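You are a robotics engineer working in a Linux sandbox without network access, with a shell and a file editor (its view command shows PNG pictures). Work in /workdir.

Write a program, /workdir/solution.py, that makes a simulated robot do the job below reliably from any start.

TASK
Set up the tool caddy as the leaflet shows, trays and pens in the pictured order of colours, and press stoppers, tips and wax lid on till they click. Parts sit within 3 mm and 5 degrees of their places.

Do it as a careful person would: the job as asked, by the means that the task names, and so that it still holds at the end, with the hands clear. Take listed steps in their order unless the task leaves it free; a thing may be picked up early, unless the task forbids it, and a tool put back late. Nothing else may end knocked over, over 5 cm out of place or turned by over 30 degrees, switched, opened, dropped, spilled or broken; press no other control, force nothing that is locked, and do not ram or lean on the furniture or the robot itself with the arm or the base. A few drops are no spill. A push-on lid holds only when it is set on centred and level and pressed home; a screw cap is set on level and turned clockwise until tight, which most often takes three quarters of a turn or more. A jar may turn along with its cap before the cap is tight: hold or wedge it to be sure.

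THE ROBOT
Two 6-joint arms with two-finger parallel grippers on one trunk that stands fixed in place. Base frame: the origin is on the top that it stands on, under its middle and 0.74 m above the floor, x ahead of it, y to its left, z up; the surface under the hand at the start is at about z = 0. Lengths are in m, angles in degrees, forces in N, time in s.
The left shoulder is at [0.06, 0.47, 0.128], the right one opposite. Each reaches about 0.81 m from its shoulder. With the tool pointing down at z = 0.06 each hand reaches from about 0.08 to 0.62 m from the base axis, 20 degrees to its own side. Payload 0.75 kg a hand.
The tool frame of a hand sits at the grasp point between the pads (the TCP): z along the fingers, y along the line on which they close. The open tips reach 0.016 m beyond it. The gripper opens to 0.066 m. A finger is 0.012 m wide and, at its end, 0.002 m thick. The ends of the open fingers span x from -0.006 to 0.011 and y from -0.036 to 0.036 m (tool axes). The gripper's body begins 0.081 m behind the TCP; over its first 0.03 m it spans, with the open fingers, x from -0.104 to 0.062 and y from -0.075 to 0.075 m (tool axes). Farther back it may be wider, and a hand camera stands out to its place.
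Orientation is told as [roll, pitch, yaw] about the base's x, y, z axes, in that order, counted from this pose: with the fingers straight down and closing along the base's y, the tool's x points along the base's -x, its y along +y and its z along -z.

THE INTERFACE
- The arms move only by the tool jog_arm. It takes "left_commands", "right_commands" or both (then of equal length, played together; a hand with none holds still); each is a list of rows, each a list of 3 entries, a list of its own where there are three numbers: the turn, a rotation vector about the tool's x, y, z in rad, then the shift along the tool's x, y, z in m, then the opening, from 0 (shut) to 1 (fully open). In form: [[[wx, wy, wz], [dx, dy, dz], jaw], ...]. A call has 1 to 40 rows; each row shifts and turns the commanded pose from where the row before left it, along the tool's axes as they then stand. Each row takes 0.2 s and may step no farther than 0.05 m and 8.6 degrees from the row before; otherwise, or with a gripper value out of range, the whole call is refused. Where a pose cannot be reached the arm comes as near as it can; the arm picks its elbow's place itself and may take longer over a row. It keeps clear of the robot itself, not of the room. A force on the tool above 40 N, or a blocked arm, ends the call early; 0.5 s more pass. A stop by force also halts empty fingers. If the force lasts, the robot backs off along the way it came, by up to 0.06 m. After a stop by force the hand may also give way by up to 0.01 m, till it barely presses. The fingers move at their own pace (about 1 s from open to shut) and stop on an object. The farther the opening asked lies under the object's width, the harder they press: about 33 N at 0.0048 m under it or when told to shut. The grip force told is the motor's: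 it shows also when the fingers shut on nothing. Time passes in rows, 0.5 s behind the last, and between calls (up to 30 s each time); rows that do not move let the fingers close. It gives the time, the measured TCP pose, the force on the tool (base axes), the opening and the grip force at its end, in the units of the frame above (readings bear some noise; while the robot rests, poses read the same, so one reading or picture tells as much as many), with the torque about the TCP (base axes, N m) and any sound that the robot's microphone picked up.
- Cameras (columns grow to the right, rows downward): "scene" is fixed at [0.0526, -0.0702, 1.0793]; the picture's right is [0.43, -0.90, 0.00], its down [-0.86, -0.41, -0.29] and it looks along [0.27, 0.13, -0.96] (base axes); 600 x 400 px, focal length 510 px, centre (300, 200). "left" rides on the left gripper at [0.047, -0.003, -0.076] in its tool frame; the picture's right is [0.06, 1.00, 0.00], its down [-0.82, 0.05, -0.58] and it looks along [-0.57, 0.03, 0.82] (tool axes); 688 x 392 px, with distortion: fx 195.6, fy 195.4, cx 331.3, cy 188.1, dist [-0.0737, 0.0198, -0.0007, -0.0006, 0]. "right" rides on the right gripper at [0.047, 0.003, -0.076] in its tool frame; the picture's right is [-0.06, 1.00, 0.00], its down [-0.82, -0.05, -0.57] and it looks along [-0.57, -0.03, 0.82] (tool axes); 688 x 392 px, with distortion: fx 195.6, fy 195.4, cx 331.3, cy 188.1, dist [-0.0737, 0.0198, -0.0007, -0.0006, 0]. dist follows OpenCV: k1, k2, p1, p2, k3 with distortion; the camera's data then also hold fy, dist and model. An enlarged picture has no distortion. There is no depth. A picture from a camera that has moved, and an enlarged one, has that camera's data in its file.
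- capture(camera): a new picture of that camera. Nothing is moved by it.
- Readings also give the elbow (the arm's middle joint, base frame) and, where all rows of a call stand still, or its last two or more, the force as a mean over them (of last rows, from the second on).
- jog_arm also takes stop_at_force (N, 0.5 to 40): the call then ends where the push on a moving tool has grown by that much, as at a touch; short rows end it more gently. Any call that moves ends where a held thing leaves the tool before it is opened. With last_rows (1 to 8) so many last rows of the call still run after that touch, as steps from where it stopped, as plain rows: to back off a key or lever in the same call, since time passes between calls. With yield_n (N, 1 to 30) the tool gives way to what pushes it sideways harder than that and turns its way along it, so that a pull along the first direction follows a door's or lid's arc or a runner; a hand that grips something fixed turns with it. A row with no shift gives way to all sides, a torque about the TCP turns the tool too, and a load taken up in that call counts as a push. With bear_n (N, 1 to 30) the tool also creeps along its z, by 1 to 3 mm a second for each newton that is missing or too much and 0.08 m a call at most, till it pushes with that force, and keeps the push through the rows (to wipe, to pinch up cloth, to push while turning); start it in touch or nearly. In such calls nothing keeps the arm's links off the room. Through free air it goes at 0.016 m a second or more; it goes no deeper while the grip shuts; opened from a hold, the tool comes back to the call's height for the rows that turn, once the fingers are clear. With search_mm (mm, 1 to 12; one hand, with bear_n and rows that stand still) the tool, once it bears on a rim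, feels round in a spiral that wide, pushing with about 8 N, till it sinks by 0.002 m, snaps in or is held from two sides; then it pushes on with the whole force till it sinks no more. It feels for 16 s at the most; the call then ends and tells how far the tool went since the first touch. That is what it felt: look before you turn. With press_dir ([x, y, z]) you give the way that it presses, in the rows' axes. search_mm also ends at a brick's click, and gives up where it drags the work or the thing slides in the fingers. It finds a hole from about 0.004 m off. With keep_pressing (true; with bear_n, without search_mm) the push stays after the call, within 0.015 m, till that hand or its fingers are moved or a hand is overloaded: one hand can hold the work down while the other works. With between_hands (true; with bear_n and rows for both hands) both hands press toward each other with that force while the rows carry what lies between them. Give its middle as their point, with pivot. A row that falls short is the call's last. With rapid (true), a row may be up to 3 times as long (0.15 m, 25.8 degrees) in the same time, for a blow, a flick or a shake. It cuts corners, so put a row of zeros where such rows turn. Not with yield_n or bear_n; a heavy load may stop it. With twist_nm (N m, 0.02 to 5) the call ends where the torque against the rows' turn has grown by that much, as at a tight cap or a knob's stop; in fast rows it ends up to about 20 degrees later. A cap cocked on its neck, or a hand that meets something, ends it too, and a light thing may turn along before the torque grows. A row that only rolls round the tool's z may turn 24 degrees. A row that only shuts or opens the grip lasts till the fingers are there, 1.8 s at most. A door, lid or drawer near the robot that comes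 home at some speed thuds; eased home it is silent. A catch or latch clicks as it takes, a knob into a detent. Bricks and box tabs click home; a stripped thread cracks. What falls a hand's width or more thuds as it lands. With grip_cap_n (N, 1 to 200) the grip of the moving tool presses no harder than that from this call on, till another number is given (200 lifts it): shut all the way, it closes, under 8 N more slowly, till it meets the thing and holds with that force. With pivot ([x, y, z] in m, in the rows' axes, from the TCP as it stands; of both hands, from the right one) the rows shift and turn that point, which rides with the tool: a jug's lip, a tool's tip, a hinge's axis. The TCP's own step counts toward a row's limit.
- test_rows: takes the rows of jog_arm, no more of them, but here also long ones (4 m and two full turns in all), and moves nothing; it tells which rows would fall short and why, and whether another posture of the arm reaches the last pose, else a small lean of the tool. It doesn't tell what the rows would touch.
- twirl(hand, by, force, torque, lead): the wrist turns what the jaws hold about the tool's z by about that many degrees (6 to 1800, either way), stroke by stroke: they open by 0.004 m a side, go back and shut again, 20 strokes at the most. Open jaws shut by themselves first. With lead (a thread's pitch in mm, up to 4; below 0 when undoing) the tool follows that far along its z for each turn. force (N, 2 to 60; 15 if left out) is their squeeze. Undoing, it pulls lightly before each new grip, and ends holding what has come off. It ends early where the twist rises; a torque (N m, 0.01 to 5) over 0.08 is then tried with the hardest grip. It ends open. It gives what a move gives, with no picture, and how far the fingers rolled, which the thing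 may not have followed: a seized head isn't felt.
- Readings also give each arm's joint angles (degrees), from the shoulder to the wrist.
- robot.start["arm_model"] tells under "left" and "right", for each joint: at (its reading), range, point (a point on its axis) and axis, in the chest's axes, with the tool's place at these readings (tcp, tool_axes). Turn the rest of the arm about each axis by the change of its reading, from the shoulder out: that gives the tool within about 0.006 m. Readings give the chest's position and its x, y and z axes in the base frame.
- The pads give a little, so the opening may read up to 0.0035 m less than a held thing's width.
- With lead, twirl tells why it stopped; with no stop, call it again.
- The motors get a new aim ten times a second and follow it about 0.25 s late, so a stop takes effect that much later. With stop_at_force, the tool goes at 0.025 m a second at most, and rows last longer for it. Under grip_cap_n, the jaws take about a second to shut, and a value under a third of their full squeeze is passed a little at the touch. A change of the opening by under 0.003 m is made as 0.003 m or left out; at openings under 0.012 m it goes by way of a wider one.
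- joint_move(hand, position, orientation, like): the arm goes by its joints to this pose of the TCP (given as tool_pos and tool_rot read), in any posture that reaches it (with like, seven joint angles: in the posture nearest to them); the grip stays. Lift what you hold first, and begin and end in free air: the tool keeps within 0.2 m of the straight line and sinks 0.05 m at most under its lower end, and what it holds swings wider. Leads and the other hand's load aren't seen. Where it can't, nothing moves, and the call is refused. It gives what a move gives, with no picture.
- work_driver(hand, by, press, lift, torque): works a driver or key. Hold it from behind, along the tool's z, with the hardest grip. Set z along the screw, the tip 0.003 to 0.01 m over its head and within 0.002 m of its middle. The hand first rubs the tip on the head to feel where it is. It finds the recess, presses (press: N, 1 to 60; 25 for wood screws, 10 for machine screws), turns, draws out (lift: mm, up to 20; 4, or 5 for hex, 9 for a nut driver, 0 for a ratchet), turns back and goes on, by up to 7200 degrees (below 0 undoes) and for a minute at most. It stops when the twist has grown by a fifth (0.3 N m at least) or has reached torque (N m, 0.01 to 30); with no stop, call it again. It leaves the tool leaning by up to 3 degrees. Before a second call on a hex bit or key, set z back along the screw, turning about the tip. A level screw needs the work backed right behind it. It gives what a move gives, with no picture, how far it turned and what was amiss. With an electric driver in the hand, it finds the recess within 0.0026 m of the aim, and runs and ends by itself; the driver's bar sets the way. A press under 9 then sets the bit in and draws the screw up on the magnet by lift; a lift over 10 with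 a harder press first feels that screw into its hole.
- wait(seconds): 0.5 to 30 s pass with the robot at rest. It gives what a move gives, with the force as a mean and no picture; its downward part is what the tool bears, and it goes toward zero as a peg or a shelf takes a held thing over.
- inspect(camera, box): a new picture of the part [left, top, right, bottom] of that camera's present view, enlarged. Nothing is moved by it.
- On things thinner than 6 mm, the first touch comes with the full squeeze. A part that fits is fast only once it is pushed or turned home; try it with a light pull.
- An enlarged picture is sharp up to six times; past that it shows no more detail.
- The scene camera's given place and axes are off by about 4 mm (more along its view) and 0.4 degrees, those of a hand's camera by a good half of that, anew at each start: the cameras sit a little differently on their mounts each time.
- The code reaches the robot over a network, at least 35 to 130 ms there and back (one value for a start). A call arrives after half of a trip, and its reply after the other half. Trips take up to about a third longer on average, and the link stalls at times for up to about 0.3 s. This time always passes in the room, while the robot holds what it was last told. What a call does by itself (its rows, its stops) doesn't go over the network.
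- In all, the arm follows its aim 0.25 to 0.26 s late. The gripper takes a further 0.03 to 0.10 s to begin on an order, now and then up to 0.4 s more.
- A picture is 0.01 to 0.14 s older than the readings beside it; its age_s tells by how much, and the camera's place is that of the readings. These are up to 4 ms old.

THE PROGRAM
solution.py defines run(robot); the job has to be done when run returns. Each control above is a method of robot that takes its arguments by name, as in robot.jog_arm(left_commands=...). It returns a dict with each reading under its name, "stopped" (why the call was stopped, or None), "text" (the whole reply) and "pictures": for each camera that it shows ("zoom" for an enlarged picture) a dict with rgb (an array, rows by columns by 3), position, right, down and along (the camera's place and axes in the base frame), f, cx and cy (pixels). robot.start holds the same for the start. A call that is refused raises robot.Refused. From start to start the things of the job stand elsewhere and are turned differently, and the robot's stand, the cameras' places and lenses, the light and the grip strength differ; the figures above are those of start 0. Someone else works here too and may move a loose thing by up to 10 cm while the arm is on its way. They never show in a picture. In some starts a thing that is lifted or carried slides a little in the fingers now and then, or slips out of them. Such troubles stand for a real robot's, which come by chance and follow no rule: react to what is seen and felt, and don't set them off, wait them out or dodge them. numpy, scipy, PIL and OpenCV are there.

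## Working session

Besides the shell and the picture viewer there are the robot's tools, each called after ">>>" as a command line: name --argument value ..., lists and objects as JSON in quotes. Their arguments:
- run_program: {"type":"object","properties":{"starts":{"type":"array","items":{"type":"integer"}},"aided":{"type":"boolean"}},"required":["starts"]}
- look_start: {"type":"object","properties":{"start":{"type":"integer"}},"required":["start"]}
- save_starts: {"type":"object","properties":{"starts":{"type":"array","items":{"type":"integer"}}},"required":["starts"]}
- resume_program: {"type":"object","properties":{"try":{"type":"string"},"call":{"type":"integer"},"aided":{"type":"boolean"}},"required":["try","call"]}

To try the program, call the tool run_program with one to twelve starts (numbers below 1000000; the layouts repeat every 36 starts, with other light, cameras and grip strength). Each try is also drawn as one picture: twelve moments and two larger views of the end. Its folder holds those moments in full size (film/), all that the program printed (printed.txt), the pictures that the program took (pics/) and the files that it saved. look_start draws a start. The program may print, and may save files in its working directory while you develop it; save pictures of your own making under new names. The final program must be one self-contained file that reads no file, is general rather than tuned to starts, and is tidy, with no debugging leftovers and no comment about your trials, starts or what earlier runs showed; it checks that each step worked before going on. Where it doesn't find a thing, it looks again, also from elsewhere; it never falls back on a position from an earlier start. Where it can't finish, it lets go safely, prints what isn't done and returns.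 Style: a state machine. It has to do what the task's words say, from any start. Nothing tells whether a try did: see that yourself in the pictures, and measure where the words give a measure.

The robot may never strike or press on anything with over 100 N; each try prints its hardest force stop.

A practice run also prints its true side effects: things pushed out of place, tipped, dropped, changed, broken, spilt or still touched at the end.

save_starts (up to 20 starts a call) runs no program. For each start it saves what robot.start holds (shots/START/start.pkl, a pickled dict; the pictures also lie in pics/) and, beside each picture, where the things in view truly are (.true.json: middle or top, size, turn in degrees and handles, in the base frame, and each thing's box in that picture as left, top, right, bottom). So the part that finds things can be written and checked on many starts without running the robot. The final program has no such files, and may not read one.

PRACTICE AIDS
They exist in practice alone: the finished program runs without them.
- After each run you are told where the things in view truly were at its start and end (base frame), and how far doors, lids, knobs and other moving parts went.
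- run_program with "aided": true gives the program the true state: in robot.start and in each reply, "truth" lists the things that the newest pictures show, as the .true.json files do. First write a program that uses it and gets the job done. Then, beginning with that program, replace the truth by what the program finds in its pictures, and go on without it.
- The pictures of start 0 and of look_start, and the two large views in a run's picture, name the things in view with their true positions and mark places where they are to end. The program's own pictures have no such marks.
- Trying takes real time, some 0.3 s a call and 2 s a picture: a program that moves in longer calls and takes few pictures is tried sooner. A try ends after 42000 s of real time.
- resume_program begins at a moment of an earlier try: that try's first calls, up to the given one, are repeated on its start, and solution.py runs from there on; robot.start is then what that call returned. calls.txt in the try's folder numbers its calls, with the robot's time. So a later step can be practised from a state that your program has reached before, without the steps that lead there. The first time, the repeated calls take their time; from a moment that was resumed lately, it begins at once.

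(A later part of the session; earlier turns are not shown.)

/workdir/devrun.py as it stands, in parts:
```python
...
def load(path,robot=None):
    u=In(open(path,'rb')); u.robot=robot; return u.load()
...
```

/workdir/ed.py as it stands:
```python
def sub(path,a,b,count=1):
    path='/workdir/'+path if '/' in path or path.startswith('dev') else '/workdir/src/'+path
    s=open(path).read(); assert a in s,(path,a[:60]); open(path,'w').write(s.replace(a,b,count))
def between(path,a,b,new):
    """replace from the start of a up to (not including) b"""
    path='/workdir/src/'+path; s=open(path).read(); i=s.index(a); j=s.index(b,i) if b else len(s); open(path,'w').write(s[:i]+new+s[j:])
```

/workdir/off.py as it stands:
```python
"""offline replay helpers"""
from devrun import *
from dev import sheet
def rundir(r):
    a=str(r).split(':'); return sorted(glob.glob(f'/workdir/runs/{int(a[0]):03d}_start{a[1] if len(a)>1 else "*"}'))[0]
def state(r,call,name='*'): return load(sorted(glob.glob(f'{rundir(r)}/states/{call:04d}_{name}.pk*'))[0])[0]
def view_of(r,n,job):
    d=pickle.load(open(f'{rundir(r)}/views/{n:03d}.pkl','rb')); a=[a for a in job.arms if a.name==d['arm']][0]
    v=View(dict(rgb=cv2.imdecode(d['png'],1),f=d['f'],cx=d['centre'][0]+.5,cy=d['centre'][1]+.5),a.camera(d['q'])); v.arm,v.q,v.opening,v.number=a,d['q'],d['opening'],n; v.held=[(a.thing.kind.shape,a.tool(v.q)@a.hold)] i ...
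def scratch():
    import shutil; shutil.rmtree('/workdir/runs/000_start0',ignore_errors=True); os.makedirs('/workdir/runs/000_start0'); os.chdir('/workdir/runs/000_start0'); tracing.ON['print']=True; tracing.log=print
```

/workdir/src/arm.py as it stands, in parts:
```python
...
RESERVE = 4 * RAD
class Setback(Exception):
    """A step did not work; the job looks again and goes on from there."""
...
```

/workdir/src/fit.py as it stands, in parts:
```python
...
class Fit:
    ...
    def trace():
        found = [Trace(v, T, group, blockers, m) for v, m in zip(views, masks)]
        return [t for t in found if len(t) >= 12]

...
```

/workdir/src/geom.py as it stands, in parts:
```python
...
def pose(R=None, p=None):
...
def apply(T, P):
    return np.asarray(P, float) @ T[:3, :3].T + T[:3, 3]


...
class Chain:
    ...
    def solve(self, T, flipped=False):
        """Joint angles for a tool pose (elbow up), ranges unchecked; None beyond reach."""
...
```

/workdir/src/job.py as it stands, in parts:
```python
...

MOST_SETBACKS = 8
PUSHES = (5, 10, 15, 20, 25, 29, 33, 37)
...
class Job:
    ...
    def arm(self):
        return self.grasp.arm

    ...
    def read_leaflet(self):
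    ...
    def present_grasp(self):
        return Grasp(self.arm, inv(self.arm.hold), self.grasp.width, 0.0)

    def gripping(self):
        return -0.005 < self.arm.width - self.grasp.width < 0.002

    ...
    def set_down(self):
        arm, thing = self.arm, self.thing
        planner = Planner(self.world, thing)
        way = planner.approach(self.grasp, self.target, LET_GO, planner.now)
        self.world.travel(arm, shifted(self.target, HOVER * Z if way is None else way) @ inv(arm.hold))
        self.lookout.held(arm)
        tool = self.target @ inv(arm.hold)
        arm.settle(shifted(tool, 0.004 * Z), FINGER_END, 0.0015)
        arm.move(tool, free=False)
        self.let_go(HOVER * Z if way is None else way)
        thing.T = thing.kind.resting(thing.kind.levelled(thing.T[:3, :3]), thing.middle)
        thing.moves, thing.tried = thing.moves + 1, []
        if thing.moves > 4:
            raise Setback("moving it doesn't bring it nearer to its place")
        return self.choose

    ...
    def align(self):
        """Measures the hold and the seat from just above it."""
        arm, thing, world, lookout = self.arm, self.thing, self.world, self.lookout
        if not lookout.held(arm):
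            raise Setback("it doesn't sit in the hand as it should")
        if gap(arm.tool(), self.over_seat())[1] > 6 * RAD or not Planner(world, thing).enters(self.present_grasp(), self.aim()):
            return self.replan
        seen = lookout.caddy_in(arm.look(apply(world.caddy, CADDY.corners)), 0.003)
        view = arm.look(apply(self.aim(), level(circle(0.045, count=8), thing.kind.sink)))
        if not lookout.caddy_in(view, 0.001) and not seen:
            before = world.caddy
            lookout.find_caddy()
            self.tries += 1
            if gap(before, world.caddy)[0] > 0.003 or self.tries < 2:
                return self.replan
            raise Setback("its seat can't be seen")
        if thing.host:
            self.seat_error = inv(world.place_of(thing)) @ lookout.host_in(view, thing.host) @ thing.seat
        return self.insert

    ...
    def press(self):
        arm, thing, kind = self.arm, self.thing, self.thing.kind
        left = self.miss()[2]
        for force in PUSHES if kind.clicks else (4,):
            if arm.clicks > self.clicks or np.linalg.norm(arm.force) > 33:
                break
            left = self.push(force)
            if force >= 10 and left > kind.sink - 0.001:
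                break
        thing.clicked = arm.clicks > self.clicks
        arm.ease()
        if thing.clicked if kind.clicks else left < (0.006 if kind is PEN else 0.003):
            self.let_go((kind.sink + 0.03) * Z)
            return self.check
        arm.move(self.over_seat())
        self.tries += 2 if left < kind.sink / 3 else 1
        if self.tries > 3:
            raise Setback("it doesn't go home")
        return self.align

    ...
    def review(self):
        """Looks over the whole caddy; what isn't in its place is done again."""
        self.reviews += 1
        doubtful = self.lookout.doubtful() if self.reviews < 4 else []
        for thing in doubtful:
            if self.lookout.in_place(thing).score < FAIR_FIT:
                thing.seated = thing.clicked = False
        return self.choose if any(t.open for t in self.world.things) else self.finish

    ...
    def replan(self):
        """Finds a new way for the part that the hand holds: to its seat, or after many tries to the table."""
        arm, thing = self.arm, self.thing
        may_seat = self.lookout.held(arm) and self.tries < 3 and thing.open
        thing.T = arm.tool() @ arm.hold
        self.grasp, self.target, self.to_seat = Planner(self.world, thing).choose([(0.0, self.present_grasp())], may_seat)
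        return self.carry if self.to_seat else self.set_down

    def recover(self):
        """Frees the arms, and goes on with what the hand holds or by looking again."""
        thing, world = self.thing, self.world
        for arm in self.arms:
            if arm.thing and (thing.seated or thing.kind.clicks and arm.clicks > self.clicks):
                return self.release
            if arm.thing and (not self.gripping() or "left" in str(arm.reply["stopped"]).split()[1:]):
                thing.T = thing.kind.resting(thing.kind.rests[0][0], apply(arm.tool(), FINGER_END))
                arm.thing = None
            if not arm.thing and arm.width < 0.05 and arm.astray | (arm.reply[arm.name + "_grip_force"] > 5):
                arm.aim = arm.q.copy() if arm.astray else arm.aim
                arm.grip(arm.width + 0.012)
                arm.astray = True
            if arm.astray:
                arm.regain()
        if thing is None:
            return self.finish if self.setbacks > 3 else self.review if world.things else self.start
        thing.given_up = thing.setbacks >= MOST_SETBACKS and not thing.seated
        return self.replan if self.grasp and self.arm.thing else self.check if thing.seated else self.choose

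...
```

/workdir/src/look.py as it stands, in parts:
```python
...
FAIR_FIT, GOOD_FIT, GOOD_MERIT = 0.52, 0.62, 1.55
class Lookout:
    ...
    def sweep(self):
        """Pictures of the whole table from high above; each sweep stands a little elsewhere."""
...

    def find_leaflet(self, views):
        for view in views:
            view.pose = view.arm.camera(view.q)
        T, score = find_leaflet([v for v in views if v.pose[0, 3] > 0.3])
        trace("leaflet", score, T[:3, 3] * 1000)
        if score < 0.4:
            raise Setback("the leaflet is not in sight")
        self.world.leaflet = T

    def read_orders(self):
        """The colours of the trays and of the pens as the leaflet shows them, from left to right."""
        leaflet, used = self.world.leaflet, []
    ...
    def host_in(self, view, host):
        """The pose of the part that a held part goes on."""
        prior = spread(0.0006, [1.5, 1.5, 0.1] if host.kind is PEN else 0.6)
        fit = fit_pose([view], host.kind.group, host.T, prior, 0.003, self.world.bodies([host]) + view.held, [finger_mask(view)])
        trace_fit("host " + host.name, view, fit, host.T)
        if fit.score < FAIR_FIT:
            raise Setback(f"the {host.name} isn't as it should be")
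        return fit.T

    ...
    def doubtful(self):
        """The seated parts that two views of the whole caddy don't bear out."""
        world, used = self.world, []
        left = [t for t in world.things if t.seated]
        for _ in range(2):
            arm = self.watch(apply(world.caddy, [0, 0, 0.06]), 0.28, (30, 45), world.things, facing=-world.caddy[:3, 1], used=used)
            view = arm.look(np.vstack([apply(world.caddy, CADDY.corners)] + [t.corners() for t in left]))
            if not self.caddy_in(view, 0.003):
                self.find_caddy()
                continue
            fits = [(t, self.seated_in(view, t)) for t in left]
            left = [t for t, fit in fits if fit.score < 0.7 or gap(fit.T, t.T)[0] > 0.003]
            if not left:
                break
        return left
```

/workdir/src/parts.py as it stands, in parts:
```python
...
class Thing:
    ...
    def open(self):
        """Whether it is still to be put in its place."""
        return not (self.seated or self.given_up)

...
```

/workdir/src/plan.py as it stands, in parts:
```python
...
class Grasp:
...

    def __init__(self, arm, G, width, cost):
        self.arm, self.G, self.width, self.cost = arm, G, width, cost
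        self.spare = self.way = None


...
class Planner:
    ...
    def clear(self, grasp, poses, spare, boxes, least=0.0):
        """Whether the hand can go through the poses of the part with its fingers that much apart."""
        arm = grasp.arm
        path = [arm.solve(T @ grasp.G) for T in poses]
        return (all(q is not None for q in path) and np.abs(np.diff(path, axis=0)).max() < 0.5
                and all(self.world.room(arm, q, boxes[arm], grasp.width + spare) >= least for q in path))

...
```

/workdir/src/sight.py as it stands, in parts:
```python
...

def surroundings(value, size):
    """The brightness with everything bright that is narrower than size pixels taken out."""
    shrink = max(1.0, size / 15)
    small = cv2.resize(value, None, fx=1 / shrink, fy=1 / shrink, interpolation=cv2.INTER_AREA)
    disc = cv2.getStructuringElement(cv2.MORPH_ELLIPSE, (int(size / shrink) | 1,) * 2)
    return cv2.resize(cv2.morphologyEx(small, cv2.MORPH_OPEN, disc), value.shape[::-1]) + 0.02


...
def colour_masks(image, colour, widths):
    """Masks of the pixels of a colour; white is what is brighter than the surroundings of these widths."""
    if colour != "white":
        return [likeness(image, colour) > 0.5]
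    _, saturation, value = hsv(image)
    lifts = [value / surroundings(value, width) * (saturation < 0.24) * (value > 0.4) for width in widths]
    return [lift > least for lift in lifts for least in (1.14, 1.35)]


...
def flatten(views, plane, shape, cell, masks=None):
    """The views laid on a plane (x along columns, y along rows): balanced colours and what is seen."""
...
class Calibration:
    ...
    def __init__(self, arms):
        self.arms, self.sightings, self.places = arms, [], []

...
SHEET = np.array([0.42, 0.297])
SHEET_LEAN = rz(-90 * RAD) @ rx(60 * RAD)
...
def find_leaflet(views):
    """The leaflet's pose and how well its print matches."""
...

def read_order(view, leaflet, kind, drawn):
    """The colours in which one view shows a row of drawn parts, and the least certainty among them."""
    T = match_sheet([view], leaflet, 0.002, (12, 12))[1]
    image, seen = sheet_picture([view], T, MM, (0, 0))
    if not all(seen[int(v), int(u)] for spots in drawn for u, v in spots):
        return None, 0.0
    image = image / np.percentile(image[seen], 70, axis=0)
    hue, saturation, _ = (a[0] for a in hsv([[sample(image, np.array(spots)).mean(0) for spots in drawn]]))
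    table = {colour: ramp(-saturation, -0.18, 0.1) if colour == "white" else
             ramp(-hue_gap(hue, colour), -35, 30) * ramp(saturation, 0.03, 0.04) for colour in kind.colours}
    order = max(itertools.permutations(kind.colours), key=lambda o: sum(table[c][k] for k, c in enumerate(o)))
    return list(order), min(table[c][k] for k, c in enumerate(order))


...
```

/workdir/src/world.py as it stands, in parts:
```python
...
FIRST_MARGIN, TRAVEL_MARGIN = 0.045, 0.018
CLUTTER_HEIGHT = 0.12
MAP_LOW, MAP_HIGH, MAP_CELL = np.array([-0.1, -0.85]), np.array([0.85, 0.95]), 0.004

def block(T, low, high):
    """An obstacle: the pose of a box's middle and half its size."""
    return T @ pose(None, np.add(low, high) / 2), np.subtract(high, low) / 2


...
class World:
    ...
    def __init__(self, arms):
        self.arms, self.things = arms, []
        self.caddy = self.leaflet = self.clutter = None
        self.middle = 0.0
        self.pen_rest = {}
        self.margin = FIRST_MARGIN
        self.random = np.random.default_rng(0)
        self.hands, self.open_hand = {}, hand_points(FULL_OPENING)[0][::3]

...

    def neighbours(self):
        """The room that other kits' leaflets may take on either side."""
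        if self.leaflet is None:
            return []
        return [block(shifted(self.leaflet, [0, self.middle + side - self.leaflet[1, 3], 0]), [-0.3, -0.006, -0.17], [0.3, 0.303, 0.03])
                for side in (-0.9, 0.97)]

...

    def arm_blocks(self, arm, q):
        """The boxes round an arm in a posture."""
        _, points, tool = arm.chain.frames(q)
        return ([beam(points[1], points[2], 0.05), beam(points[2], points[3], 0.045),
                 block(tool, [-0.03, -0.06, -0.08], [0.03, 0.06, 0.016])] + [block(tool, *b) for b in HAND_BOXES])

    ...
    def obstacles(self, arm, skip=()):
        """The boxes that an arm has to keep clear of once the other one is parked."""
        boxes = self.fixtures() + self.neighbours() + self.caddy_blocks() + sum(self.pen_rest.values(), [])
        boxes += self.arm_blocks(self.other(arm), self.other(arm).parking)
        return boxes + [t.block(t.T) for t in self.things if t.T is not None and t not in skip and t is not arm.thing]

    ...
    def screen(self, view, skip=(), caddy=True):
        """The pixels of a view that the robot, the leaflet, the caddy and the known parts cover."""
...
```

```bash
cd /workdir && cat > e1.py <<'E'
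from ed import *
# wall
sub('sight.py','''def read_order(view''','''def find_wall(views, masks, behind, middle):
    """The x of the wall's foot: where the table's colour ends, somewhere beyond behind; None if it doesn't show."""
    cell = 0.003
    image, seen = flatten(views, pose(None, [behind, middle - 0.6, 0]), (400, 70), cell, masks)
    tint = (image[..., 0] - image[..., 2]) / (image.sum(2) + 0.05)
    steps = (np.clip(np.abs(tint[:, 4:] - tint[:, :-4]), 0, 0.04) * (seen[:, 4:] & seen[:, :-4])).sum(0)
    trace("wall", steps.max(), np.median(steps), 1000 * (behind + (steps.argmax() + 2) * cell))
    return behind + (steps.argmax() + 2) * cell if steps.max() > 0.5 + 2 * np.median(steps) else None


def read_order(view''')
sub('look.py','''        self.world.leaflet = T
''','''        world.leaflet = T
        behind = apply(T, SHEET[1] * Y)[0]
        world.wall = find_wall(views, [world.screen(v) for v in views], behind, world.middle) or behind + 0.03
''')
sub('look.py','''    def find_leaflet(self, views):
        for view in views:''','''    def find_leaflet(self, views):
        """Finds the leaflet, and the wall behind it, in the views of a sweep."""
        world = self.world
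        for view in views:''')
sub('world.py','''        self.middle = 0.0
''','''        self.middle, self.wall = 0.0, NEAREST_WALL
''')
sub('world.py','''CLUTTER_HEIGHT = 0.12
''','''CLUTTER_HEIGHT, NEAREST_WALL = 0.12, 0.65
''')
between('world.py','    def neighbours(self):','    def arm_blocks(','''    def surroundings(self):
        """The wall, and the room that other kits' leaflets take on either side."""
        sheets = [pose(SHEET_LEAN, [self.wall - before, self.middle + side, 0]) for before, side in ((0.23, -0.9), (0.38, 0.97))]
        return ([block(np.eye(4), [self.wall - 0.005, -2, 0], [self.wall + 0.5, 2, 2])]
                + [block(T, [-0.3, -0.006, -0.17], [0.3, 0.303, 0.03]) for T in sheets])

    def in_area(self, point):
        """Whether a point lies in this job's part of the table."""
        return -0.05 < point[0] < self.wall and abs(point[1] - self.middle) < 0.63

''')
sub('world.py','self.neighbours()','self.surroundings()')
sub('sight.py','def surroundings(value, size)','def background(value, size)')
sub('sight.py','value / surroundings(value, width)','value / background(value, width)')
sub('sight.py','brighter than the surroundings of these widths','brighter than its background over these widths')
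# measured holds
sub('plan.py','''    def __init__(self, arm, G, width, cost):
        self.arm, self.G, self.width, self.cost = arm, G, width, cost
''','''    def __init__(self, arm, G, width, cost=0.0, measured=False):
        self.arm, self.G, self.width, self.cost, self.measured = arm, G, width, cost, measured
''')
between('plan.py','''        arm = grasp.arm
        path = [arm.solve(T @ grasp.G)''','''        return (all(q is not None''','''        arm = grasp.arm
        reserve, least = (RESERVE / 4, least - 0.0017) if grasp.measured else (RESERVE, least)
        path = [arm.solve(T @ grasp.G, reserve) for T in poses]
''')
sub('plan.py','''        """Whether the hand can go through the poses of the part with its fingers that much apart."""''','''        """Whether the hand can go through the poses of the part with its fingers that much apart.

        A measured hold needs no allowance for how the grasp may turn out.
        """''')
sub('job.py','self.grasp.width, 0.0)','self.grasp.width, measured=True)')
# hidden host
sub('look.py','''        """The pose of the part that a held part goes on."""''','''        """The pose of the part that a held part goes on; as it was last seen, where the held one hides it."""''')
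sub('look.py','''        if fit.score < FAIR_FIT:
            raise Setback(f"the {host.name}''','''        if sum(map(len, fit.traces)) < 30:
            return host.T
        if fit.score < FAIR_FIT:
            raise Setback(f"the {host.name}''')
sub('job.py','''            raise Setback("moving it doesn't bring it nearer to its place")
        return self.choose''','''            raise Setback("moving it doesn't bring it nearer to its place")
        return self.review if self.tries >= MOST_TRIES else self.choose''')
sub('job.py','MOST_SETBACKS = 8','MOST_SETBACKS, MOST_TRIES = 8, 3')
sub('job.py','if self.tries > 3:','if self.tries > MOST_TRIES:')
sub('job.py','self.tries < 3 and thing.open','self.tries < MOST_TRIES and thing.open')
sub('job.py','''        if not left:
            return self.review
''','''        if not left:
            self.reviews += 1
            return self.review if self.reviews < 4 else self.finish
''')
sub('job.py','''        self.reviews += 1
        doubtful = self.lookout.doubtful() if self.reviews < 4 else []
        for thing in doubtful:
''','''        for thing in self.lookout.doubtful():
''')
sub('job.py','''            if arm.thing and (not self.gripping() or "left" in str(arm.reply["stopped"]).split()[1:]):''','''            if arm.thing and not self.gripping():''')
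sub('job.py','''        thing.given_up = thing.setbacks >= MOST_SETBACKS and not thing.seated
''','''        self.tries += 1
        thing.given_up = thing.setbacks >= MOST_SETBACKS and not thing.seated
''')
E
python3 e1.py && cat > t26.py <<'E'
from off import *
scratch()
for r in ('30:3','30:4','30:5','30:6','30:13','30:29'):
    f=sorted(glob.glob(rundir(r)+'/states/*read_leaflet.pkl'))[0]
    job=load(f)[0]; w=job.world; w.wall=0.65
    job.lookout.find_leaflet(job.views); print(r,w.wall)
E
python3 t26.py; python3 - <<'E'
import json,glob
print([(s,json.load(open(glob.glob(f'/workdir/shots/{s}/pics/*scene*.true.json')[0]))['things'][0]['centre'][:2]) for s in range(36)])
E
```

```text
    . leaflet 0.61 [525.5 -105.0 6.6]
    . wall 9.60 0.27 737.00
30:3 0.7369999999999997
    . leaflet 0.68 [509.0 -72.0 6.6]
    . wall 9.40 0.32 741.48
30:4 0.7414771542734585
    . leaflet 0.68 [461.9 236.9 6.6]
    . wall 8.64 0.60 703.39
30:5 0.7033928253918018
    . leaflet 0.69 [496.5 98.6 6.6]
    . wall 9.57 0.73 746.61
30:6 0.7466068757102824
    . leaflet 0.67 [519.6 9.1 1.4]
    . wall 10.28 0.44 746.02
30:13 0.7460160638213856
    . leaflet 0.61 [537.0 -6.0 4.0]
    . wall 9.00 0.54 745.48
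30:29 0.745477382730724
[(0, [0.334, 0.005]), (1, [0.377, -0.056]), (2, [0.349, -0.027]), (3, [0.226, -0.001]), (4, [0.314, -0.059]), (5, [0.241, 0.197]), (6, [0.312, 0.035]), (7, [0.258, 0.087]), (8, [0.28, 0.03]), (9, [0.25, -0.067]), (10, [0.365, -0.003]), (11, [0.33, 0.08]), (12, [0.342, -0.012]), (13, [0.331, -0.042]), (14, [0.28, 0.03]), (15, [0.349, 0.023]), (16, [0.34, -0.045]), (17, [0.2, -0.035]), (18, [0.299, -0.049]), (19, [0.33, -0.02]), (20, [0.33, -0.02]), (21, [0.234, -0.029]), (22, [0.345, -0.023]), (23, [0.333, 0.081]), (24, [0.33, -0.02]), (25, [0.271, -0.004]), (26, [0.33, -0.02]), (27, [0.33, -0.02]), (28, [0.271, -0.004]), (29, [0.311, 0.01]), (30, [0.374, -0.029]), (31, [0.4, 0.008]), (32, [0.33, 0.03]), (33, [0.33, -0.02]), (34, [0.329, -0.013]), (35, [0.33, -0.02])]
```

>>> run_program --starts '[8,9,10,11,12,14,15,16,17,18,19,20]'

```text
start 8: the program ran to its end; ended at 989 s after 605 calls; force stops 0; side effects: none; picture: runs/031_start8/film.png
truly, at the start (base frame, m): tool caddy middle [0.28, 0.03, 0.017], turned -90.0 degrees; spouted tray middle [0.128, 0.306, 0.009], turned -104.0 degrees; spouted tray middle [0.331, 0.3, 0.009], turned -123.0 degrees; spouted tray middle [0.29, 0.405, 0.009], turned -92.0 degrees; spouted tray middle [0.109, 0.047, 0.009], turned -151.0 degrees; resin pen middle [0.226, -0.301, 0.019], turned -100.0 degrees; resin pen middle [0.242, -0.205, 0.019], turned -100.0 degrees; resin pen middle [0.234, -0.254, 0.019], turned -100.0 degrees; wax pot middle [0.082, -0.093, 0.011], turned -90.0 degrees; spout stopper middle [0.4, 0.09, 0.005], turned -26.0 degrees; spout stopper middle [0.467, 0.394, 0.005], turned 124.0 degrees; spout stopper middle [0.395, 0.383, 0.005],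 turned -96.0 degrees; spout stopper middle [0.428, 0.299, 0.005], turned -149.0 degrees; placer tip middle [0.415, 0.022, 0.007], turned -117.0 degrees; placer tip middle [0.398, -0.35, 0.007], turned -138.0 degrees; placer tip middle [0.41, -0.229, 0.007], turned -101.0 degrees
truly, at the end (base frame, m): tool caddy middle [0.28, 0.03, 0.017], turned -90.0 degrees; spouted tray middle [0.255, 0.126, 0.021], turned -90.0 degrees; spouted tray middle [0.255, 0.063, 0.021], turned -90.0 degrees; spouted tray middle [0.255, -0.003, 0.021], turned -90.0 degrees; spouted tray middle [0.255, -0.066, 0.021], turned -90.0 degrees; resin pen middle [0.338, 0.126, 0.068], turned 128.0 degrees; resin pen middle [0.339, 0.066, 0.068], turned 101.0 degrees; resin pen middle [0.338, 0.005, 0.068], turned 76.0 degrees; wax pot middle [0.338, -0.066, 0.023], turned -78.0 degrees; spout stopper middle [0.292, 0.125, 0.029], turned 90.0 degrees; spout stopper middle [0.292, -0.066, 0.029], turned 90.0 degrees; spout stopper middle [0.292, -0.002, 0.029], turned 90.0 degrees; spout stopper middle [0.292, 0.062, 0.029], turned 90.0 degrees; placer tip middle [0.339, 0.006, 0.129], turned 90.0 degrees; placer tip middle [0.339, 0.066, 0.129], turned -90.0 degrees; placer tip middle [0.338, 0.126, 0.129], turned -91.0 degrees
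The caddy is set up.

start 9: the program ran to its end; ended at 1098 s after 674 calls; force stops 0; side effects: none; picture: runs/031_start9/film.png
truly, at the start (base frame, m): tool caddy middle [0.25, -0.067, 0.017], turned -172.0 degrees; spouted tray middle [0.346, 0.302, 0.009], turned -71.0 degrees; spouted tray middle [0.461, 0.121, 0.009], turned -9.0 degrees; spouted tray middle [0.495, 0.407, 0.009], turned -119.0 degrees; spouted tray middle [0.304, 0.17, 0.009], turned -91.0 degrees; resin pen middle [0.236, -0.4, 0.019], turned -105.0 degrees; resin pen middle [0.261, -0.306, 0.019], turned -105.0 degrees; resin pen middle [0.248, -0.354, 0.019], turned -105.0 degrees; wax pot middle [0.19, -0.221, 0.011], turned -102.0 degrees; spout stopper middle [0.219, 0.144, 0.005], turned -100.0 degrees; spout stopper middle [0.247, 0.102, 0.005], turned 123.0 degrees; spout stopper middle [0.443, -0.05, 0.005], turned -6.0 degrees; spout stopper middle [0.318, 0.089, 0.005], turned 167.0 degrees; placer tip middle [0.398, 0.162, 0.007], turned -108.0 degrees; placer tip middle [0.477, -0.32, 0.007], turned -151.0 degrees; placer tip middle [0.266, -0.246, 0.007], turned 86.0 degrees
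truly, at the end (base frame, m): tool caddy middle [0.25, -0.067, 0.017], turned -172.0 degrees; spouted tray middle [0.341, -0.027, 0.021], turned -172.0 degrees; spouted tray middle [0.278, -0.036, 0.021], turned -171.0 degrees; spouted tray middle [0.215, -0.046, 0.021], turned -171.0 degrees; spouted tray middle [0.151, -0.055, 0.021], turned -171.0 degrees; resin pen middle [0.354, -0.11, 0.068], turned 65.0 degrees; resin pen middle [0.295, -0.119, 0.068], turned 103.0 degrees; resin pen middle [0.235, -0.128, 0.068], turned 77.0 degrees; wax pot middle [0.164, -0.138, 0.023], turned -151.0 degrees; spout stopper middle [0.157, -0.091, 0.029], turned -171.0 degrees; spout stopper middle [0.283, -0.073, 0.029], turned 8.0 degrees; spout stopper middle [0.221, -0.083, 0.029], turned -171.0 degrees; spout stopper middle [0.346, -0.063, 0.029], turned 8.0 degrees; placer tip middle [0.354, -0.11, 0.129], turned -172.0 degrees; placer tip middle [0.295, -0.119, 0.129], turned -172.0 degrees; placer tip middle [0.235, -0.128, 0.129], turned -172.0 degrees
stopper of the pink tray: it has moved
purple pen: it has moved
purple pen: no grasp takes it to its place
purple pen: no grasp takes it to its place
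purple pen: no grasp takes it to its place
purple pen: no grasp takes it to its place
tip of the purple pen: it has moved
The caddy is set up.

start 10: the program ran to its end; ended at 983 s after 595 calls; force stops 0; side effects: none; picture: runs/031_start10/film.png
truly, at the start (base frame, m): tool caddy middle [0.365, -0.003, 0.017], turned -100.0 degrees; spouted tray middle [0.52, 0.391, 0.009], turned 59.0 degrees; spouted tray middle [0.371, 0.266, 0.009], turned 75.0 degrees; spouted tray middle [0.395, 0.463, 0.009], turned 127.0 degrees; spouted tray middle [0.178, 0.105, 0.009], turned -51.0 degrees; resin pen middle [0.242, -0.397, 0.019], turned -82.0 degrees; resin pen middle [0.228, -0.3, 0.019], turned -82.0 degrees; resin pen middle [0.235, -0.35, 0.019], turned -82.0 degrees; wax pot middle [0.209, -0.17, 0.011], turned 129.0 degrees; spout stopper middle [0.269, 0.199, 0.005], turned -143.0 degrees; spout stopper middle [0.461, 0.214, 0.005], turned -179.0 degrees; spout stopper middle [0.333, 0.348, 0.005], turned -10.0 degrees; spout stopper middle [0.161, 0.204, 0.005], turned 40.0 degrees; placer tip middle [0.204, -0.064, 0.007], turned 124.0 degrees; placer tip middle [0.29, -0.238, 0.007], turned 49.0 degrees; placer tip middle [0.41, -0.37, 0.007], turned 61.0 degrees
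truly, at the end (base frame, m): tool caddy middle [0.365, -0.003, 0.017], turned -100.0 degrees; spouted tray middle [0.358, 0.096, 0.021], turned -100.0 degrees; spouted tray middle [0.346, 0.033, 0.021], turned -100.0 degrees; spouted tray middle [0.334, -0.029, 0.021], turned -100.0 degrees; spouted tray middle [0.322, -0.092, 0.021], turned -100.0 degrees; resin pen middle [0.44, 0.081, 0.068], turned 124.0 degrees; resin pen middle [0.429, 0.023, 0.068], turned 87.0 degrees; resin pen middle [0.418, -0.037, 0.068], turned 70.0 degrees; wax pot middle [0.404, -0.107, 0.023], turned 104.0 degrees; spout stopper middle [0.394, 0.089, 0.029], turned 80.0 degrees; spout stopper middle [0.383, 0.026, 0.029], turned 80.0 degrees; spout stopper middle [0.359, -0.099, 0.029], turned 80.0 degrees; spout stopper middle [0.371, -0.036, 0.029], turned 80.0 degrees; placer tip middle [0.429, 0.023, 0.129], turned -100.0 degrees; placer tip middle [0.44, 0.081, 0.129], turned 79.0 degrees; placer tip middle [0.418, -0.037, 0.129], turned -100.0 degrees
The caddy is set up.

start 11: the program ran to its end; ended at 970 s after 575 calls; force stops 0; side effects: none; picture: runs/031_start11/film.png
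truly, at the start (base frame, m): tool caddy middle [0.33, 0.08, 0.017], turned -90.0 degrees; spouted tray middle [0.068, 0.181, 0.009], turned 39.0 degrees; spouted tray middle [0.6, 0.4, 0.009], turned -61.0 degrees; spouted tray middle [0.221, 0.483, 0.009], turned 148.0 degrees; spouted tray middle [0.332, 0.321, 0.009], turned 148.0 degrees; resin pen middle [0.314, -0.307, 0.019], turned -85.0 degrees; resin pen middle [0.305, -0.21, 0.019], turned -85.0 degrees; resin pen middle [0.31, -0.26, 0.019], turned -85.0 degrees; wax pot middle [0.32, -0.105, 0.011], turned 160.0 degrees; spout stopper middle [0.506, 0.289, 0.005], turned -125.0 degrees; spout stopper middle [0.439, 0.436, 0.005], turned -149.0 degrees; spout stopper middle [0.464, 0.215, 0.005], turned 5.0 degrees; spout stopper middle [0.426, 0.341, 0.005], turned 17.0 degrees; placer tip middle [0.46, 0.08, 0.007], turned 58.0 degrees; placer tip middle [0.409, -0.221, 0.007], turned 143.0 degrees; placer tip middle [0.211, -0.198, 0.007], turned 101.0 degrees
truly, at the end (base frame, m): tool caddy middle [0.33, 0.08, 0.017], turned -90.0 degrees; spouted tray middle [0.305, 0.176, 0.021], turned -90.0 degrees; spouted tray middle [0.305, 0.111, 0.021], turned -90.0 degrees; spouted tray middle [0.305, 0.048, 0.021], turned -90.0 degrees; spouted tray middle [0.305, -0.016, 0.021], turned -90.0 degrees; resin pen middle [0.388, 0.176, 0.068], turned 127.0 degrees; resin pen middle [0.388, 0.116, 0.068], turned -174.0 degrees; resin pen middle [0.388, 0.055, 0.068], turned 80.0 degrees; wax pot middle [0.388, -0.016, 0.023], turned -69.0 degrees; spout stopper middle [0.342, 0.176, 0.029], turned 90.0 degrees; spout stopper middle [0.342, 0.111, 0.029], turned 90.0 degrees; spout stopper middle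 [0.342, -0.016, 0.029], turned 90.0 degrees; spout stopper middle [0.342, 0.048, 0.029], turned 90.0 degrees; placer tip middle [0.388, 0.116, 0.129], turned 90.0 degrees; placer tip middle [0.388, 0.176, 0.129], turned -90.0 degrees; placer tip middle [0.388, 0.055, 0.129], turned -90.0 degrees
The caddy is set up.

start 12: the program ran to its end; ended at 1132 s after 655 calls; force stops 0; side effects: none; picture: runs/031_start12/film.png
truly, at the start (base frame, m): tool caddy middle [0.342, -0.012, 0.017], turned -87.0 degrees; spouted tray middle [0.382, 0.282, 0.009], turned -53.0 degrees; spouted tray middle [0.169, 0.194, 0.009], turned -178.0 degrees; spouted tray middle [0.178, 0.328, 0.009], turned 18.0 degrees; spouted tray middle [0.154, -0.001, 0.009], turned 86.0 degrees; resin pen middle [0.226, -0.35, 0.019], turned -117.0 degrees; resin pen middle [0.271, -0.263, 0.019], turned -117.0 degrees; resin pen middle [0.248, -0.308, 0.019], turned -117.0 degrees; wax pot middle [0.467, -0.144, 0.011], turned -85.0 degrees; spout stopper middle [0.486, -0.087, 0.005], turned -90.0 degrees; spout stopper middle [0.549, 0.224, 0.005], turned -176.0 degrees; spout stopper middle [0.363, 0.163, 0.005], turned 49.0 degrees; spout stopper middle [0.519, 0.173, 0.005], turned 59.0 degrees; placer tip middle [0.315, -0.184, 0.007], turned -105.0 degrees; placer tip middle [0.386, -0.341, 0.007], turned -59.0 degrees; placer tip middle [0.394, -0.482, 0.007], turned -84.0 degrees
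truly, at the end (base frame, m): tool caddy middle [0.342, -0.012, 0.017], turned -87.0 degrees; spouted tray middle [0.311, 0.082, 0.021], turned -87.0 degrees; spouted tray middle [0.314, 0.018, 0.021], turned -87.0 degrees; spouted tray middle [0.318, -0.046, 0.021], turned -87.0 degrees; spouted tray middle [0.322, -0.109, 0.021], turned -87.0 degrees; resin pen middle [0.394, 0.088, 0.068], turned 74.0 degrees; resin pen middle [0.397, 0.027, 0.068], turned 97.0 degrees; resin pen middle [0.401, -0.033, 0.068], turned 74.0 degrees; wax pot middle [0.405, -0.105, 0.023], turned -143.0 degrees; spout stopper middle [0.359, -0.107, 0.029], turned 94.0 degrees; spout stopper middle [0.348, 0.084, 0.029], turned 93.0 degrees; spout stopper middle [0.355, -0.044, 0.029], turned 93.0 degrees; spout stopper middle [0.351, 0.02, 0.029], turned 93.0 degrees; placer tip middle [0.401, -0.033, 0.129], turned -88.0 degrees; placer tip middle [0.397, 0.027, 0.129], turned -88.0 degrees; placer tip middle [0.394, 0.088, 0.129], turned 94.0 degrees
blue tray: it has moved
The caddy is set up.

start 14: the program ran to its end; ended at 975 s after 586 calls; force stops 0; side effects: none; picture: runs/031_start14/film.png
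truly, at the start (base frame, m): tool caddy middle [0.28, 0.03, 0.017], turned -90.0 degrees; spouted tray middle [0.446, 0.479, 0.009], turned 100.0 degrees; spouted tray middle [0.419, 0.348, 0.009], turned -31.0 degrees; spouted tray middle [0.269, 0.468, 0.009], turned -99.0 degrees; spouted tray middle [0.203, 0.231, 0.009], turned -64.0 degrees; resin pen middle [0.257, -0.319, 0.019], turned -90.0 degrees; resin pen middle [0.257, -0.221, 0.019], turned -90.0 degrees; resin pen middle [0.257, -0.271, 0.019], turned -90.0 degrees; wax pot middle [0.084, 0.011, 0.011], turned -96.0 degrees; spout stopper middle [0.4, 0.187, 0.005], turned -7.0 degrees; spout stopper middle [0.282, 0.389, 0.005], turned 46.0 degrees; spout stopper middle [0.31, 0.202, 0.005], turned -162.0 degrees; spout stopper middle [0.391, -0.007, 0.005], turned 106.0 degrees; placer tip middle [0.286, -0.156, 0.007], turned -152.0 degrees; placer tip middle [0.285, -0.402, 0.007], turned -110.0 degrees; placer tip middle [0.085, -0.24, 0.007], turned 62.0 degrees
truly, at the end (base frame, m): tool caddy middle [0.28, 0.03, 0.017], turned -90.0 degrees; spouted tray middle [0.255, 0.126, 0.021], turned -90.0 degrees; spouted tray middle [0.254, 0.062, 0.021], turned -90.0 degrees; spouted tray middle [0.255, -0.002, 0.021], turned -90.0 degrees; spouted tray middle [0.255, -0.065, 0.021], turned -90.0 degrees; resin pen middle [0.338, 0.126, 0.068], turned 128.0 degrees; resin pen middle [0.338, 0.066, 0.068], turned 96.0 degrees; resin pen middle [0.338, 0.006, 0.068], turned -145.0 degrees; wax pot middle [0.338, -0.065, 0.023], turned 178.0 degrees; spout stopper middle [0.292, 0.126, 0.029], turned 90.0 degrees; spout stopper middle [0.292, -0.002, 0.029], turned 90.0 degrees; spout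 stopper middle [0.292, -0.065, 0.029], turned 90.0 degrees; spout stopper middle [0.291, 0.062, 0.029], turned 90.0 degrees; placer tip middle [0.338, 0.067, 0.129], turned -90.0 degrees; placer tip middle [0.338, 0.126, 0.129], turned -90.0 degrees; placer tip middle [0.338, 0.006, 0.129], turned 90.0 degrees
stopper of the pink tray: it has moved
The caddy is set up.

start 15: the program ran to its end; ended at 1230 s after 814 calls; force stops 0; side effects: none; picture: runs/031_start15/film.png
truly, at the start (base frame, m): tool caddy middle [0.349, 0.023, 0.017], turned -95.0 degrees; spouted tray middle [0.427, 0.316, 0.009], turned -153.0 degrees; spouted tray middle [0.322, 0.247, 0.009], turned 156.0 degrees; spouted tray middle [0.256, 0.368, 0.009], turned -80.0 degrees; spouted tray middle [0.302, 0.495, 0.009], turned -36.0 degrees; resin pen middle [0.349, -0.349, 0.019], turned -84.0 degrees; resin pen middle [0.339, -0.252, 0.019], turned -84.0 degrees; resin pen middle [0.344, -0.301, 0.019], turned -84.0 degrees; wax pot middle [0.181, 0.122, 0.011], turned 65.0 degrees; spout stopper middle [0.45, 0.423, 0.005], turned 102.0 degrees; spout stopper middle [0.083, 0.111, 0.005], turned -35.0 degrees; spout stopper middle [0.444, 0.206, 0.005], turned -123.0 degrees; spout stopper middle [0.204, 0.271, 0.005], turned 135.0 degrees; placer tip middle [0.18, -0.062, 0.007], turned 144.0 degrees; placer tip middle [0.531, -0.207, 0.007], turned 179.0 degrees; placer tip middle [0.531, -0.279, 0.007], turned 31.0 degrees
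truly, at the end (base frame, m): tool caddy middle [0.336, 0.027, 0.017], turned -99.0 degrees; spouted tray middle [0.326, 0.126, 0.021], turned -100.0 degrees; spouted tray middle [0.315, 0.063, 0.021], turned -99.0 degrees; spouted tray middle [0.305, 0.0, 0.021], turned -99.0 degrees; spouted tray middle [0.296, -0.064, 0.021], turned -99.0 degrees; resin pen middle [0.414, 0.172, 0.03], turned -102.0 degrees; resin pen middle [0.399, 0.053, 0.068], turned 89.0 degrees; resin pen middle [0.39, -0.006, 0.068], turned 72.0 degrees; spout stopper middle [0.332, -0.07, 0.029], turned 81.0 degrees; spout stopper middle [0.351, 0.057, 0.029], turned 81.0 degrees; spout stopper middle [0.362, 0.119, 0.029], turned 81.0 degrees; spout stopper middle [0.342, -0.006, 0.029], turned 81.0 degrees; placer tip middle [0.18, -0.062, 0.007], turned 144.0 degrees; placer tip middle [0.531, -0.207, 0.007], turned 179.0 degrees; placer tip middle [0.413, 0.233, 0.012], turned 72.0 degrees; wax pot lid middle [0.379, -0.077, 0.033], turned 76.0 degrees
tip of the purple pen: it doesn't go home
purple pen: it was not where it was thought to be
purple pen: it was not where it was thought to be
purple pen: it was not where it was thought to be
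purple pen: it was not where it was thought to be
purple pen: it was not where it was thought to be
purple pen: it was not where it was thought to be
purple pen: it was not where it was thought to be
Not done: purple pen, tip of the purple pen, tip of the orange pen, tip of the teal pen

start 16: the program ran to its end; ended at 915 s after 588 calls; force stops 0; side effects: none; picture: runs/031_start16/film.png
truly, at the start (base frame, m): tool caddy middle [0.34, -0.045, 0.017], turned -94.0 degrees; spouted tray middle [0.512, 0.319, 0.009], turned 73.0 degrees; spouted tray middle [0.319, 0.215, 0.009], turned 80.0 degrees; spouted tray middle [0.419, 0.458, 0.009], turned -33.0 degrees; spouted tray middle [0.131, 0.069, 0.009], turned -129.0 degrees; resin pen middle [0.23, -0.35, 0.019], turned -73.0 degrees; resin pen middle [0.201, -0.256, 0.019], turned -73.0 degrees; resin pen middle [0.216, -0.304, 0.019], turned -73.0 degrees; wax pot middle [0.469, -0.169, 0.011], turned 89.0 degrees; spout stopper middle [0.434, 0.158, 0.005], turned 123.0 degrees; spout stopper middle [0.347, 0.161, 0.005], turned 90.0 degrees; spout stopper middle [0.314, 0.318, 0.005], turned -85.0 degrees; spout stopper middle [0.215, 0.337, 0.005], turned 23.0 degrees; placer tip middle [0.216, -0.154, 0.007], turned -175.0 degrees; placer tip middle [0.383, -0.25, 0.007], turned -179.0 degrees; placer tip middle [0.331, -0.268, 0.007], turned -112.0 degrees
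truly, at the end (base frame, m): tool caddy middle [0.341, -0.075, 0.017], turned -94.0 degrees; spouted tray middle [0.321, 0.023, 0.021], turned -94.0 degrees; spouted tray middle [0.318, -0.041, 0.021], turned -94.0 degrees; spouted tray middle [0.312, -0.105, 0.021], turned -93.0 degrees; spouted tray middle [0.308, -0.169, 0.021], turned -93.0 degrees; resin pen middle [0.405, 0.017, 0.068], turned 83.0 degrees; resin pen middle [0.401, -0.043, 0.068], turned -178.0 degrees; resin pen middle [0.397, -0.103, 0.068], turned 153.0 degrees; wax pot middle [0.392, -0.175, 0.023], turned -31.0 degrees; spout stopper middle [0.358, 0.02, 0.029], turned 86.0 degrees; spout stopper middle [0.345, -0.171, 0.029], turned 86.0 degrees; spout stopper middle [0.349, -0.107, 0.029], turned 87.0 degrees; spout stopper middle [0.355, -0.044, 0.029], turned 86.0 degrees; placer tip middle [0.398, -0.103, 0.129], turned -94.0 degrees; placer tip middle [0.406, 0.017, 0.129], turned -94.0 degrees; placer tip middle [0.401, -0.043, 0.129], turned -94.0 degrees
The caddy is set up.

start 17: the program ran to its end; ended at 1046 s after 635 calls; force stops 0; side effects: none; picture: runs/031_start17/film.png
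truly, at the start (base frame, m): tool caddy middle [0.2, -0.035, 0.017], turned 180.0 degrees; spouted tray middle [0.394, 0.284, 0.009], turned -99.0 degrees; spouted tray middle [0.413, 0.192, 0.009], turned -93.0 degrees; spouted tray middle [0.251, 0.264, 0.009], turned 89.0 degrees; spouted tray middle [0.31, 0.11, 0.009], turned -105.0 degrees; resin pen middle [0.31, -0.416, 0.019], turned -108.0 degrees; resin pen middle [0.341, -0.323, 0.019], turned -108.0 degrees; resin pen middle [0.325, -0.371, 0.019], turned -108.0 degrees; wax pot middle [0.432, -0.196, 0.011], turned 141.0 degrees; spout stopper middle [0.366, 0.347, 0.005], turned 56.0 degrees; spout stopper middle [0.37, 0.031, 0.005], turned -88.0 degrees; spout stopper middle [0.42, 0.131, 0.005], turned -48.0 degrees; spout stopper middle [0.417, 0.083, 0.005], turned -4.0 degrees; placer tip middle [0.438, -0.011, 0.007], turned -12.0 degrees; placer tip middle [0.597, -0.291, 0.007], turned -105.0 degrees; wax pot lid middle [0.441, -0.127, 0.006], turned 179.0 degrees
truly, at the end (base frame, m): tool caddy middle [0.2, -0.036, 0.017], turned -180.0 degrees; spouted tray middle [0.296, -0.009, 0.021], turned -179.0 degrees; spouted tray middle [0.232, -0.01, 0.021], turned -180.0 degrees; spouted tray middle [0.169, -0.01, 0.021], turned -180.0 degrees; spouted tray middle [0.104, -0.011, 0.021], turned -179.0 degrees; resin pen middle [0.297, -0.093, 0.068], turned -98.0 degrees; resin pen middle [0.236, -0.094, 0.068], turned -83.0 degrees; resin pen middle [0.177, -0.095, 0.068], turned -174.0 degrees; wax pot middle [0.105, -0.094, 0.023], turned -27.0 degrees; spout stopper middle [0.104, -0.048, 0.029], turned -180.0 degrees; spout stopper middle [0.233, -0.047, 0.029], turned 0.0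 degrees; spout stopper middle [0.296, -0.046, 0.029], turned -179.0 degrees; spout stopper middle [0.169, -0.047, 0.029], turned -180.0 degrees; placer tip middle [0.177, -0.095, 0.129], turned -3.0 degrees; placer tip middle [0.236, -0.094, 0.129], turned -180.0 degrees; placer tip middle [0.297, -0.093, 0.129], turned -180.0 degrees
white tray: it has moved
The caddy is set up.

start 18: the program ran to its end; ended at 631 s after 386 calls; force stops 0; side effects: none; picture: runs/031_start18/film.png
truly, at the start (base frame, m): tool caddy middle [0.299, -0.049, 0.017], turned -9.0 degrees; spouted tray middle [0.189, 0.332, 0.009], turned 18.0 degrees; spouted tray middle [0.282, 0.342, 0.009], turned -9.0 degrees; spouted tray middle [0.318, 0.158, 0.009], turned 13.0 degrees; resin pen middle [0.226, -0.383, 0.019], turned -89.0 degrees; resin pen middle [0.225, -0.285, 0.019], turned -89.0 degrees; resin pen middle [0.225, -0.335, 0.019], turned -89.0 degrees; wax pot middle [0.194, -0.208, 0.011], turned -84.0 degrees; spout stopper middle [0.467, 0.257, 0.005], turned 145.0 degrees; spout stopper middle [0.154, 0.118, 0.005], turned 80.0 degrees; spout stopper middle [0.499, 0.107, 0.005], turned -141.0 degrees; spout stopper middle [0.403, 0.157, 0.005], turned -87.0 degrees; placer tip middle [0.501, -0.113, 0.007], turned -68.0 degrees; placer tip middle [0.483, -0.157, 0.007], turned 128.0 degrees; placer tip middle [0.438, -0.255, 0.007], turned -9.0 degrees; wax pot lid middle [0.324, -0.211, 0.006], turned -100.0 degrees
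truly, at the end (base frame, m): tool caddy middle [0.299, -0.048, 0.017], turned -9.0 degrees; spouted tray middle [0.2, -0.059, 0.021], turned -8.0 degrees; spouted tray middle [0.264, -0.07, 0.021], turned -9.0 degrees; spouted tray middle [0.327, -0.08, 0.021], turned -9.0 degrees; spouted tray middle [0.39, -0.089, 0.021], turned -9.0 degrees; resin pen middle [0.121, -0.188, 0.007], turned -135.0 degrees; resin pen middle [0.225, -0.285, 0.019], turned -89.0 degrees; resin pen middle [0.225, -0.335, 0.019], turned -89.0 degrees; wax pot middle [0.402, -0.006, 0.023], turned 15.0 degrees; spout stopper middle [0.27, -0.033, 0.029], turned -9.0 degrees; spout stopper middle [0.396, -0.053, 0.029], turned -9.0 degrees; spout stopper middle [0.205, -0.023, 0.029], turned -8.0 degrees; spout stopper middle [0.333, -0.043, 0.029], turned -8.0 degrees; placer tip middle [0.501, -0.113, 0.007], turned -68.0 degrees; placer tip middle [0.483, -0.157, 0.007], turned 128.0 degrees; placer tip middle [0.438, -0.255, 0.007], turned -9.0 degrees
purple pen: no grasp takes it to its place
purple pen: no grasp takes it to its place
purple pen: it has moved
purple pen: no grasp takes it to its place
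purple pen: no grasp takes it to its place
purple pen: no grasp takes it to its place
purple pen: no grasp takes it to its place
purple pen: no grasp takes it to its place
Not done: purple pen, orange pen, teal pen, tip of the purple pen, tip of the orange pen, tip of the teal pen

start 19: the program ran to its end; ended at 921 s after 567 calls; force stops 0; side effects: none; picture: runs/031_start19/film.png
truly, at the start (base frame, m): tool caddy middle [0.33, -0.02, 0.017], turned -90.0 degrees; spouted tray middle [0.14, 0.117, 0.009], turned 33.0 degrees; spouted tray middle [0.318, 0.26, 0.009], turned 120.0 degrees; spouted tray middle [0.442, 0.318, 0.009], turned 92.0 degrees; spouted tray middle [0.143, -0.048, 0.009], turned 102.0 degrees; resin pen middle [0.307, -0.369, 0.019], turned -90.0 degrees; resin pen middle [0.307, -0.271, 0.019], turned -90.0 degrees; resin pen middle [0.307, -0.321, 0.019], turned -90.0 degrees; wax pot middle [0.319, -0.21, 0.011], turned -110.0 degrees; spout stopper middle [0.408, 0.444, 0.005], turned -65.0 degrees; spout stopper middle [0.341, 0.348, 0.005], turned 46.0 degrees; spout stopper middle [0.535, 0.374, 0.005], turned -92.0 degrees; spout stopper middle [0.227, 0.146, 0.005], turned -170.0 degrees; placer tip middle [0.173, -0.204, 0.007], turned -62.0 degrees; placer tip middle [0.473, -0.36, 0.007], turned -53.0 degrees; placer tip middle [0.394, -0.435, 0.007], turned -146.0 degrees
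truly, at the end (base frame, m): tool caddy middle [0.33, -0.02, 0.017], turned -90.0 degrees; spouted tray middle [0.304, 0.076, 0.021], turned -91.0 degrees; spouted tray middle [0.305, 0.012, 0.021], turned -90.0 degrees; spouted tray middle [0.304, -0.052, 0.021], turned -90.0 degrees; spouted tray middle [0.304, -0.115, 0.021], turned -90.0 degrees; resin pen middle [0.388, 0.077, 0.068], turned 95.0 degrees; resin pen middle [0.388, 0.016, 0.068], turned 69.0 degrees; resin pen middle [0.388, -0.044, 0.068], turned -145.0 degrees; wax pot middle [0.388, -0.116, 0.023], turned 81.0 degrees; spout stopper middle [0.341, -0.115, 0.029], turned 90.0 degrees; spout stopper middle [0.341, -0.052, 0.029], turned 90.0 degrees; spout stopper middle [0.342, 0.012, 0.029], turned 90.0 degrees; spout stopper middle [0.341, 0.075, 0.029], turned 90.0 degrees; placer tip middle [0.388, 0.016, 0.129], turned -91.0 degrees; placer tip middle [0.388, -0.044, 0.129], turned -90.0 degrees; placer tip middle [0.388, 0.077, 0.129], turned 91.0 degrees
The caddy is set up.

start 20: the program ran to its end; ended at 1047 s after 625 calls; force stops 0; side effects: none; picture: runs/031_start20/film.png
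truly, at the start (base frame, m): tool caddy middle [0.33, -0.02, 0.017], turned -90.0 degrees; spouted tray middle [0.072, 0.117, 0.009], turned 35.0 degrees; spouted tray middle [0.184, 0.071, 0.009], turned 149.0 degrees; spouted tray middle [0.377, 0.395, 0.009], turned -36.0 degrees; spouted tray middle [0.277, 0.231, 0.009], turned 107.0 degrees; resin pen middle [0.213, -0.346, 0.019], turned -107.0 degrees; resin pen middle [0.242, -0.252, 0.019], turned -107.0 degrees; resin pen middle [0.227, -0.3, 0.019], turned -107.0 degrees; wax pot middle [0.109, -0.092, 0.011], turned 74.0 degrees; spout stopper middle [0.474, -0.024, 0.005], turned 82.0 degrees; spout stopper middle [0.467, 0.349, 0.005], turned -56.0 degrees; spout stopper middle [0.409, 0.201, 0.005], turned -73.0 degrees; spout stopper middle [0.173, 0.248, 0.005], turned 124.0 degrees; placer tip middle [0.187, -0.093, 0.007], turned -176.0 degrees; placer tip middle [0.419, -0.332, 0.007], turned 162.0 degrees; placer tip middle [0.245, -0.477, 0.007], turned 19.0 degrees
truly, at the end (base frame, m): tool caddy middle [0.33, -0.02, 0.017], turned -90.0 degrees; spouted tray middle [0.305, 0.076, 0.021], turned -90.0 degrees; spouted tray middle [0.305, 0.012, 0.021], turned -90.0 degrees; spouted tray middle [0.305, -0.052, 0.021], turned -90.0 degrees; spouted tray middle [0.304, -0.115, 0.021], turned -90.0 degrees; resin pen middle [0.388, 0.077, 0.068], turned 141.0 degrees; resin pen middle [0.388, 0.016, 0.068], turned 98.0 degrees; resin pen middle [0.388, -0.044, 0.068], turned 173.0 degrees; wax pot middle [0.387, -0.117, 0.023], turned 36.0 degrees; spout stopper middle [0.342, 0.076, 0.029], turned 90.0 degrees; spout stopper middle [0.341, -0.115, 0.029], turned 90.0 degrees; spout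 stopper middle [0.342, 0.012, 0.029], turned 90.0 degrees; spout stopper middle [0.342, -0.052, 0.029], turned 90.0 degrees; placer tip middle [0.388, 0.016, 0.129], turned -90.0 degrees; placer tip middle [0.388, -0.044, 0.129], turned -91.0 degrees; placer tip middle [0.388, 0.076, 0.129], turned 90.0 degrees
The caddy is set up.
```

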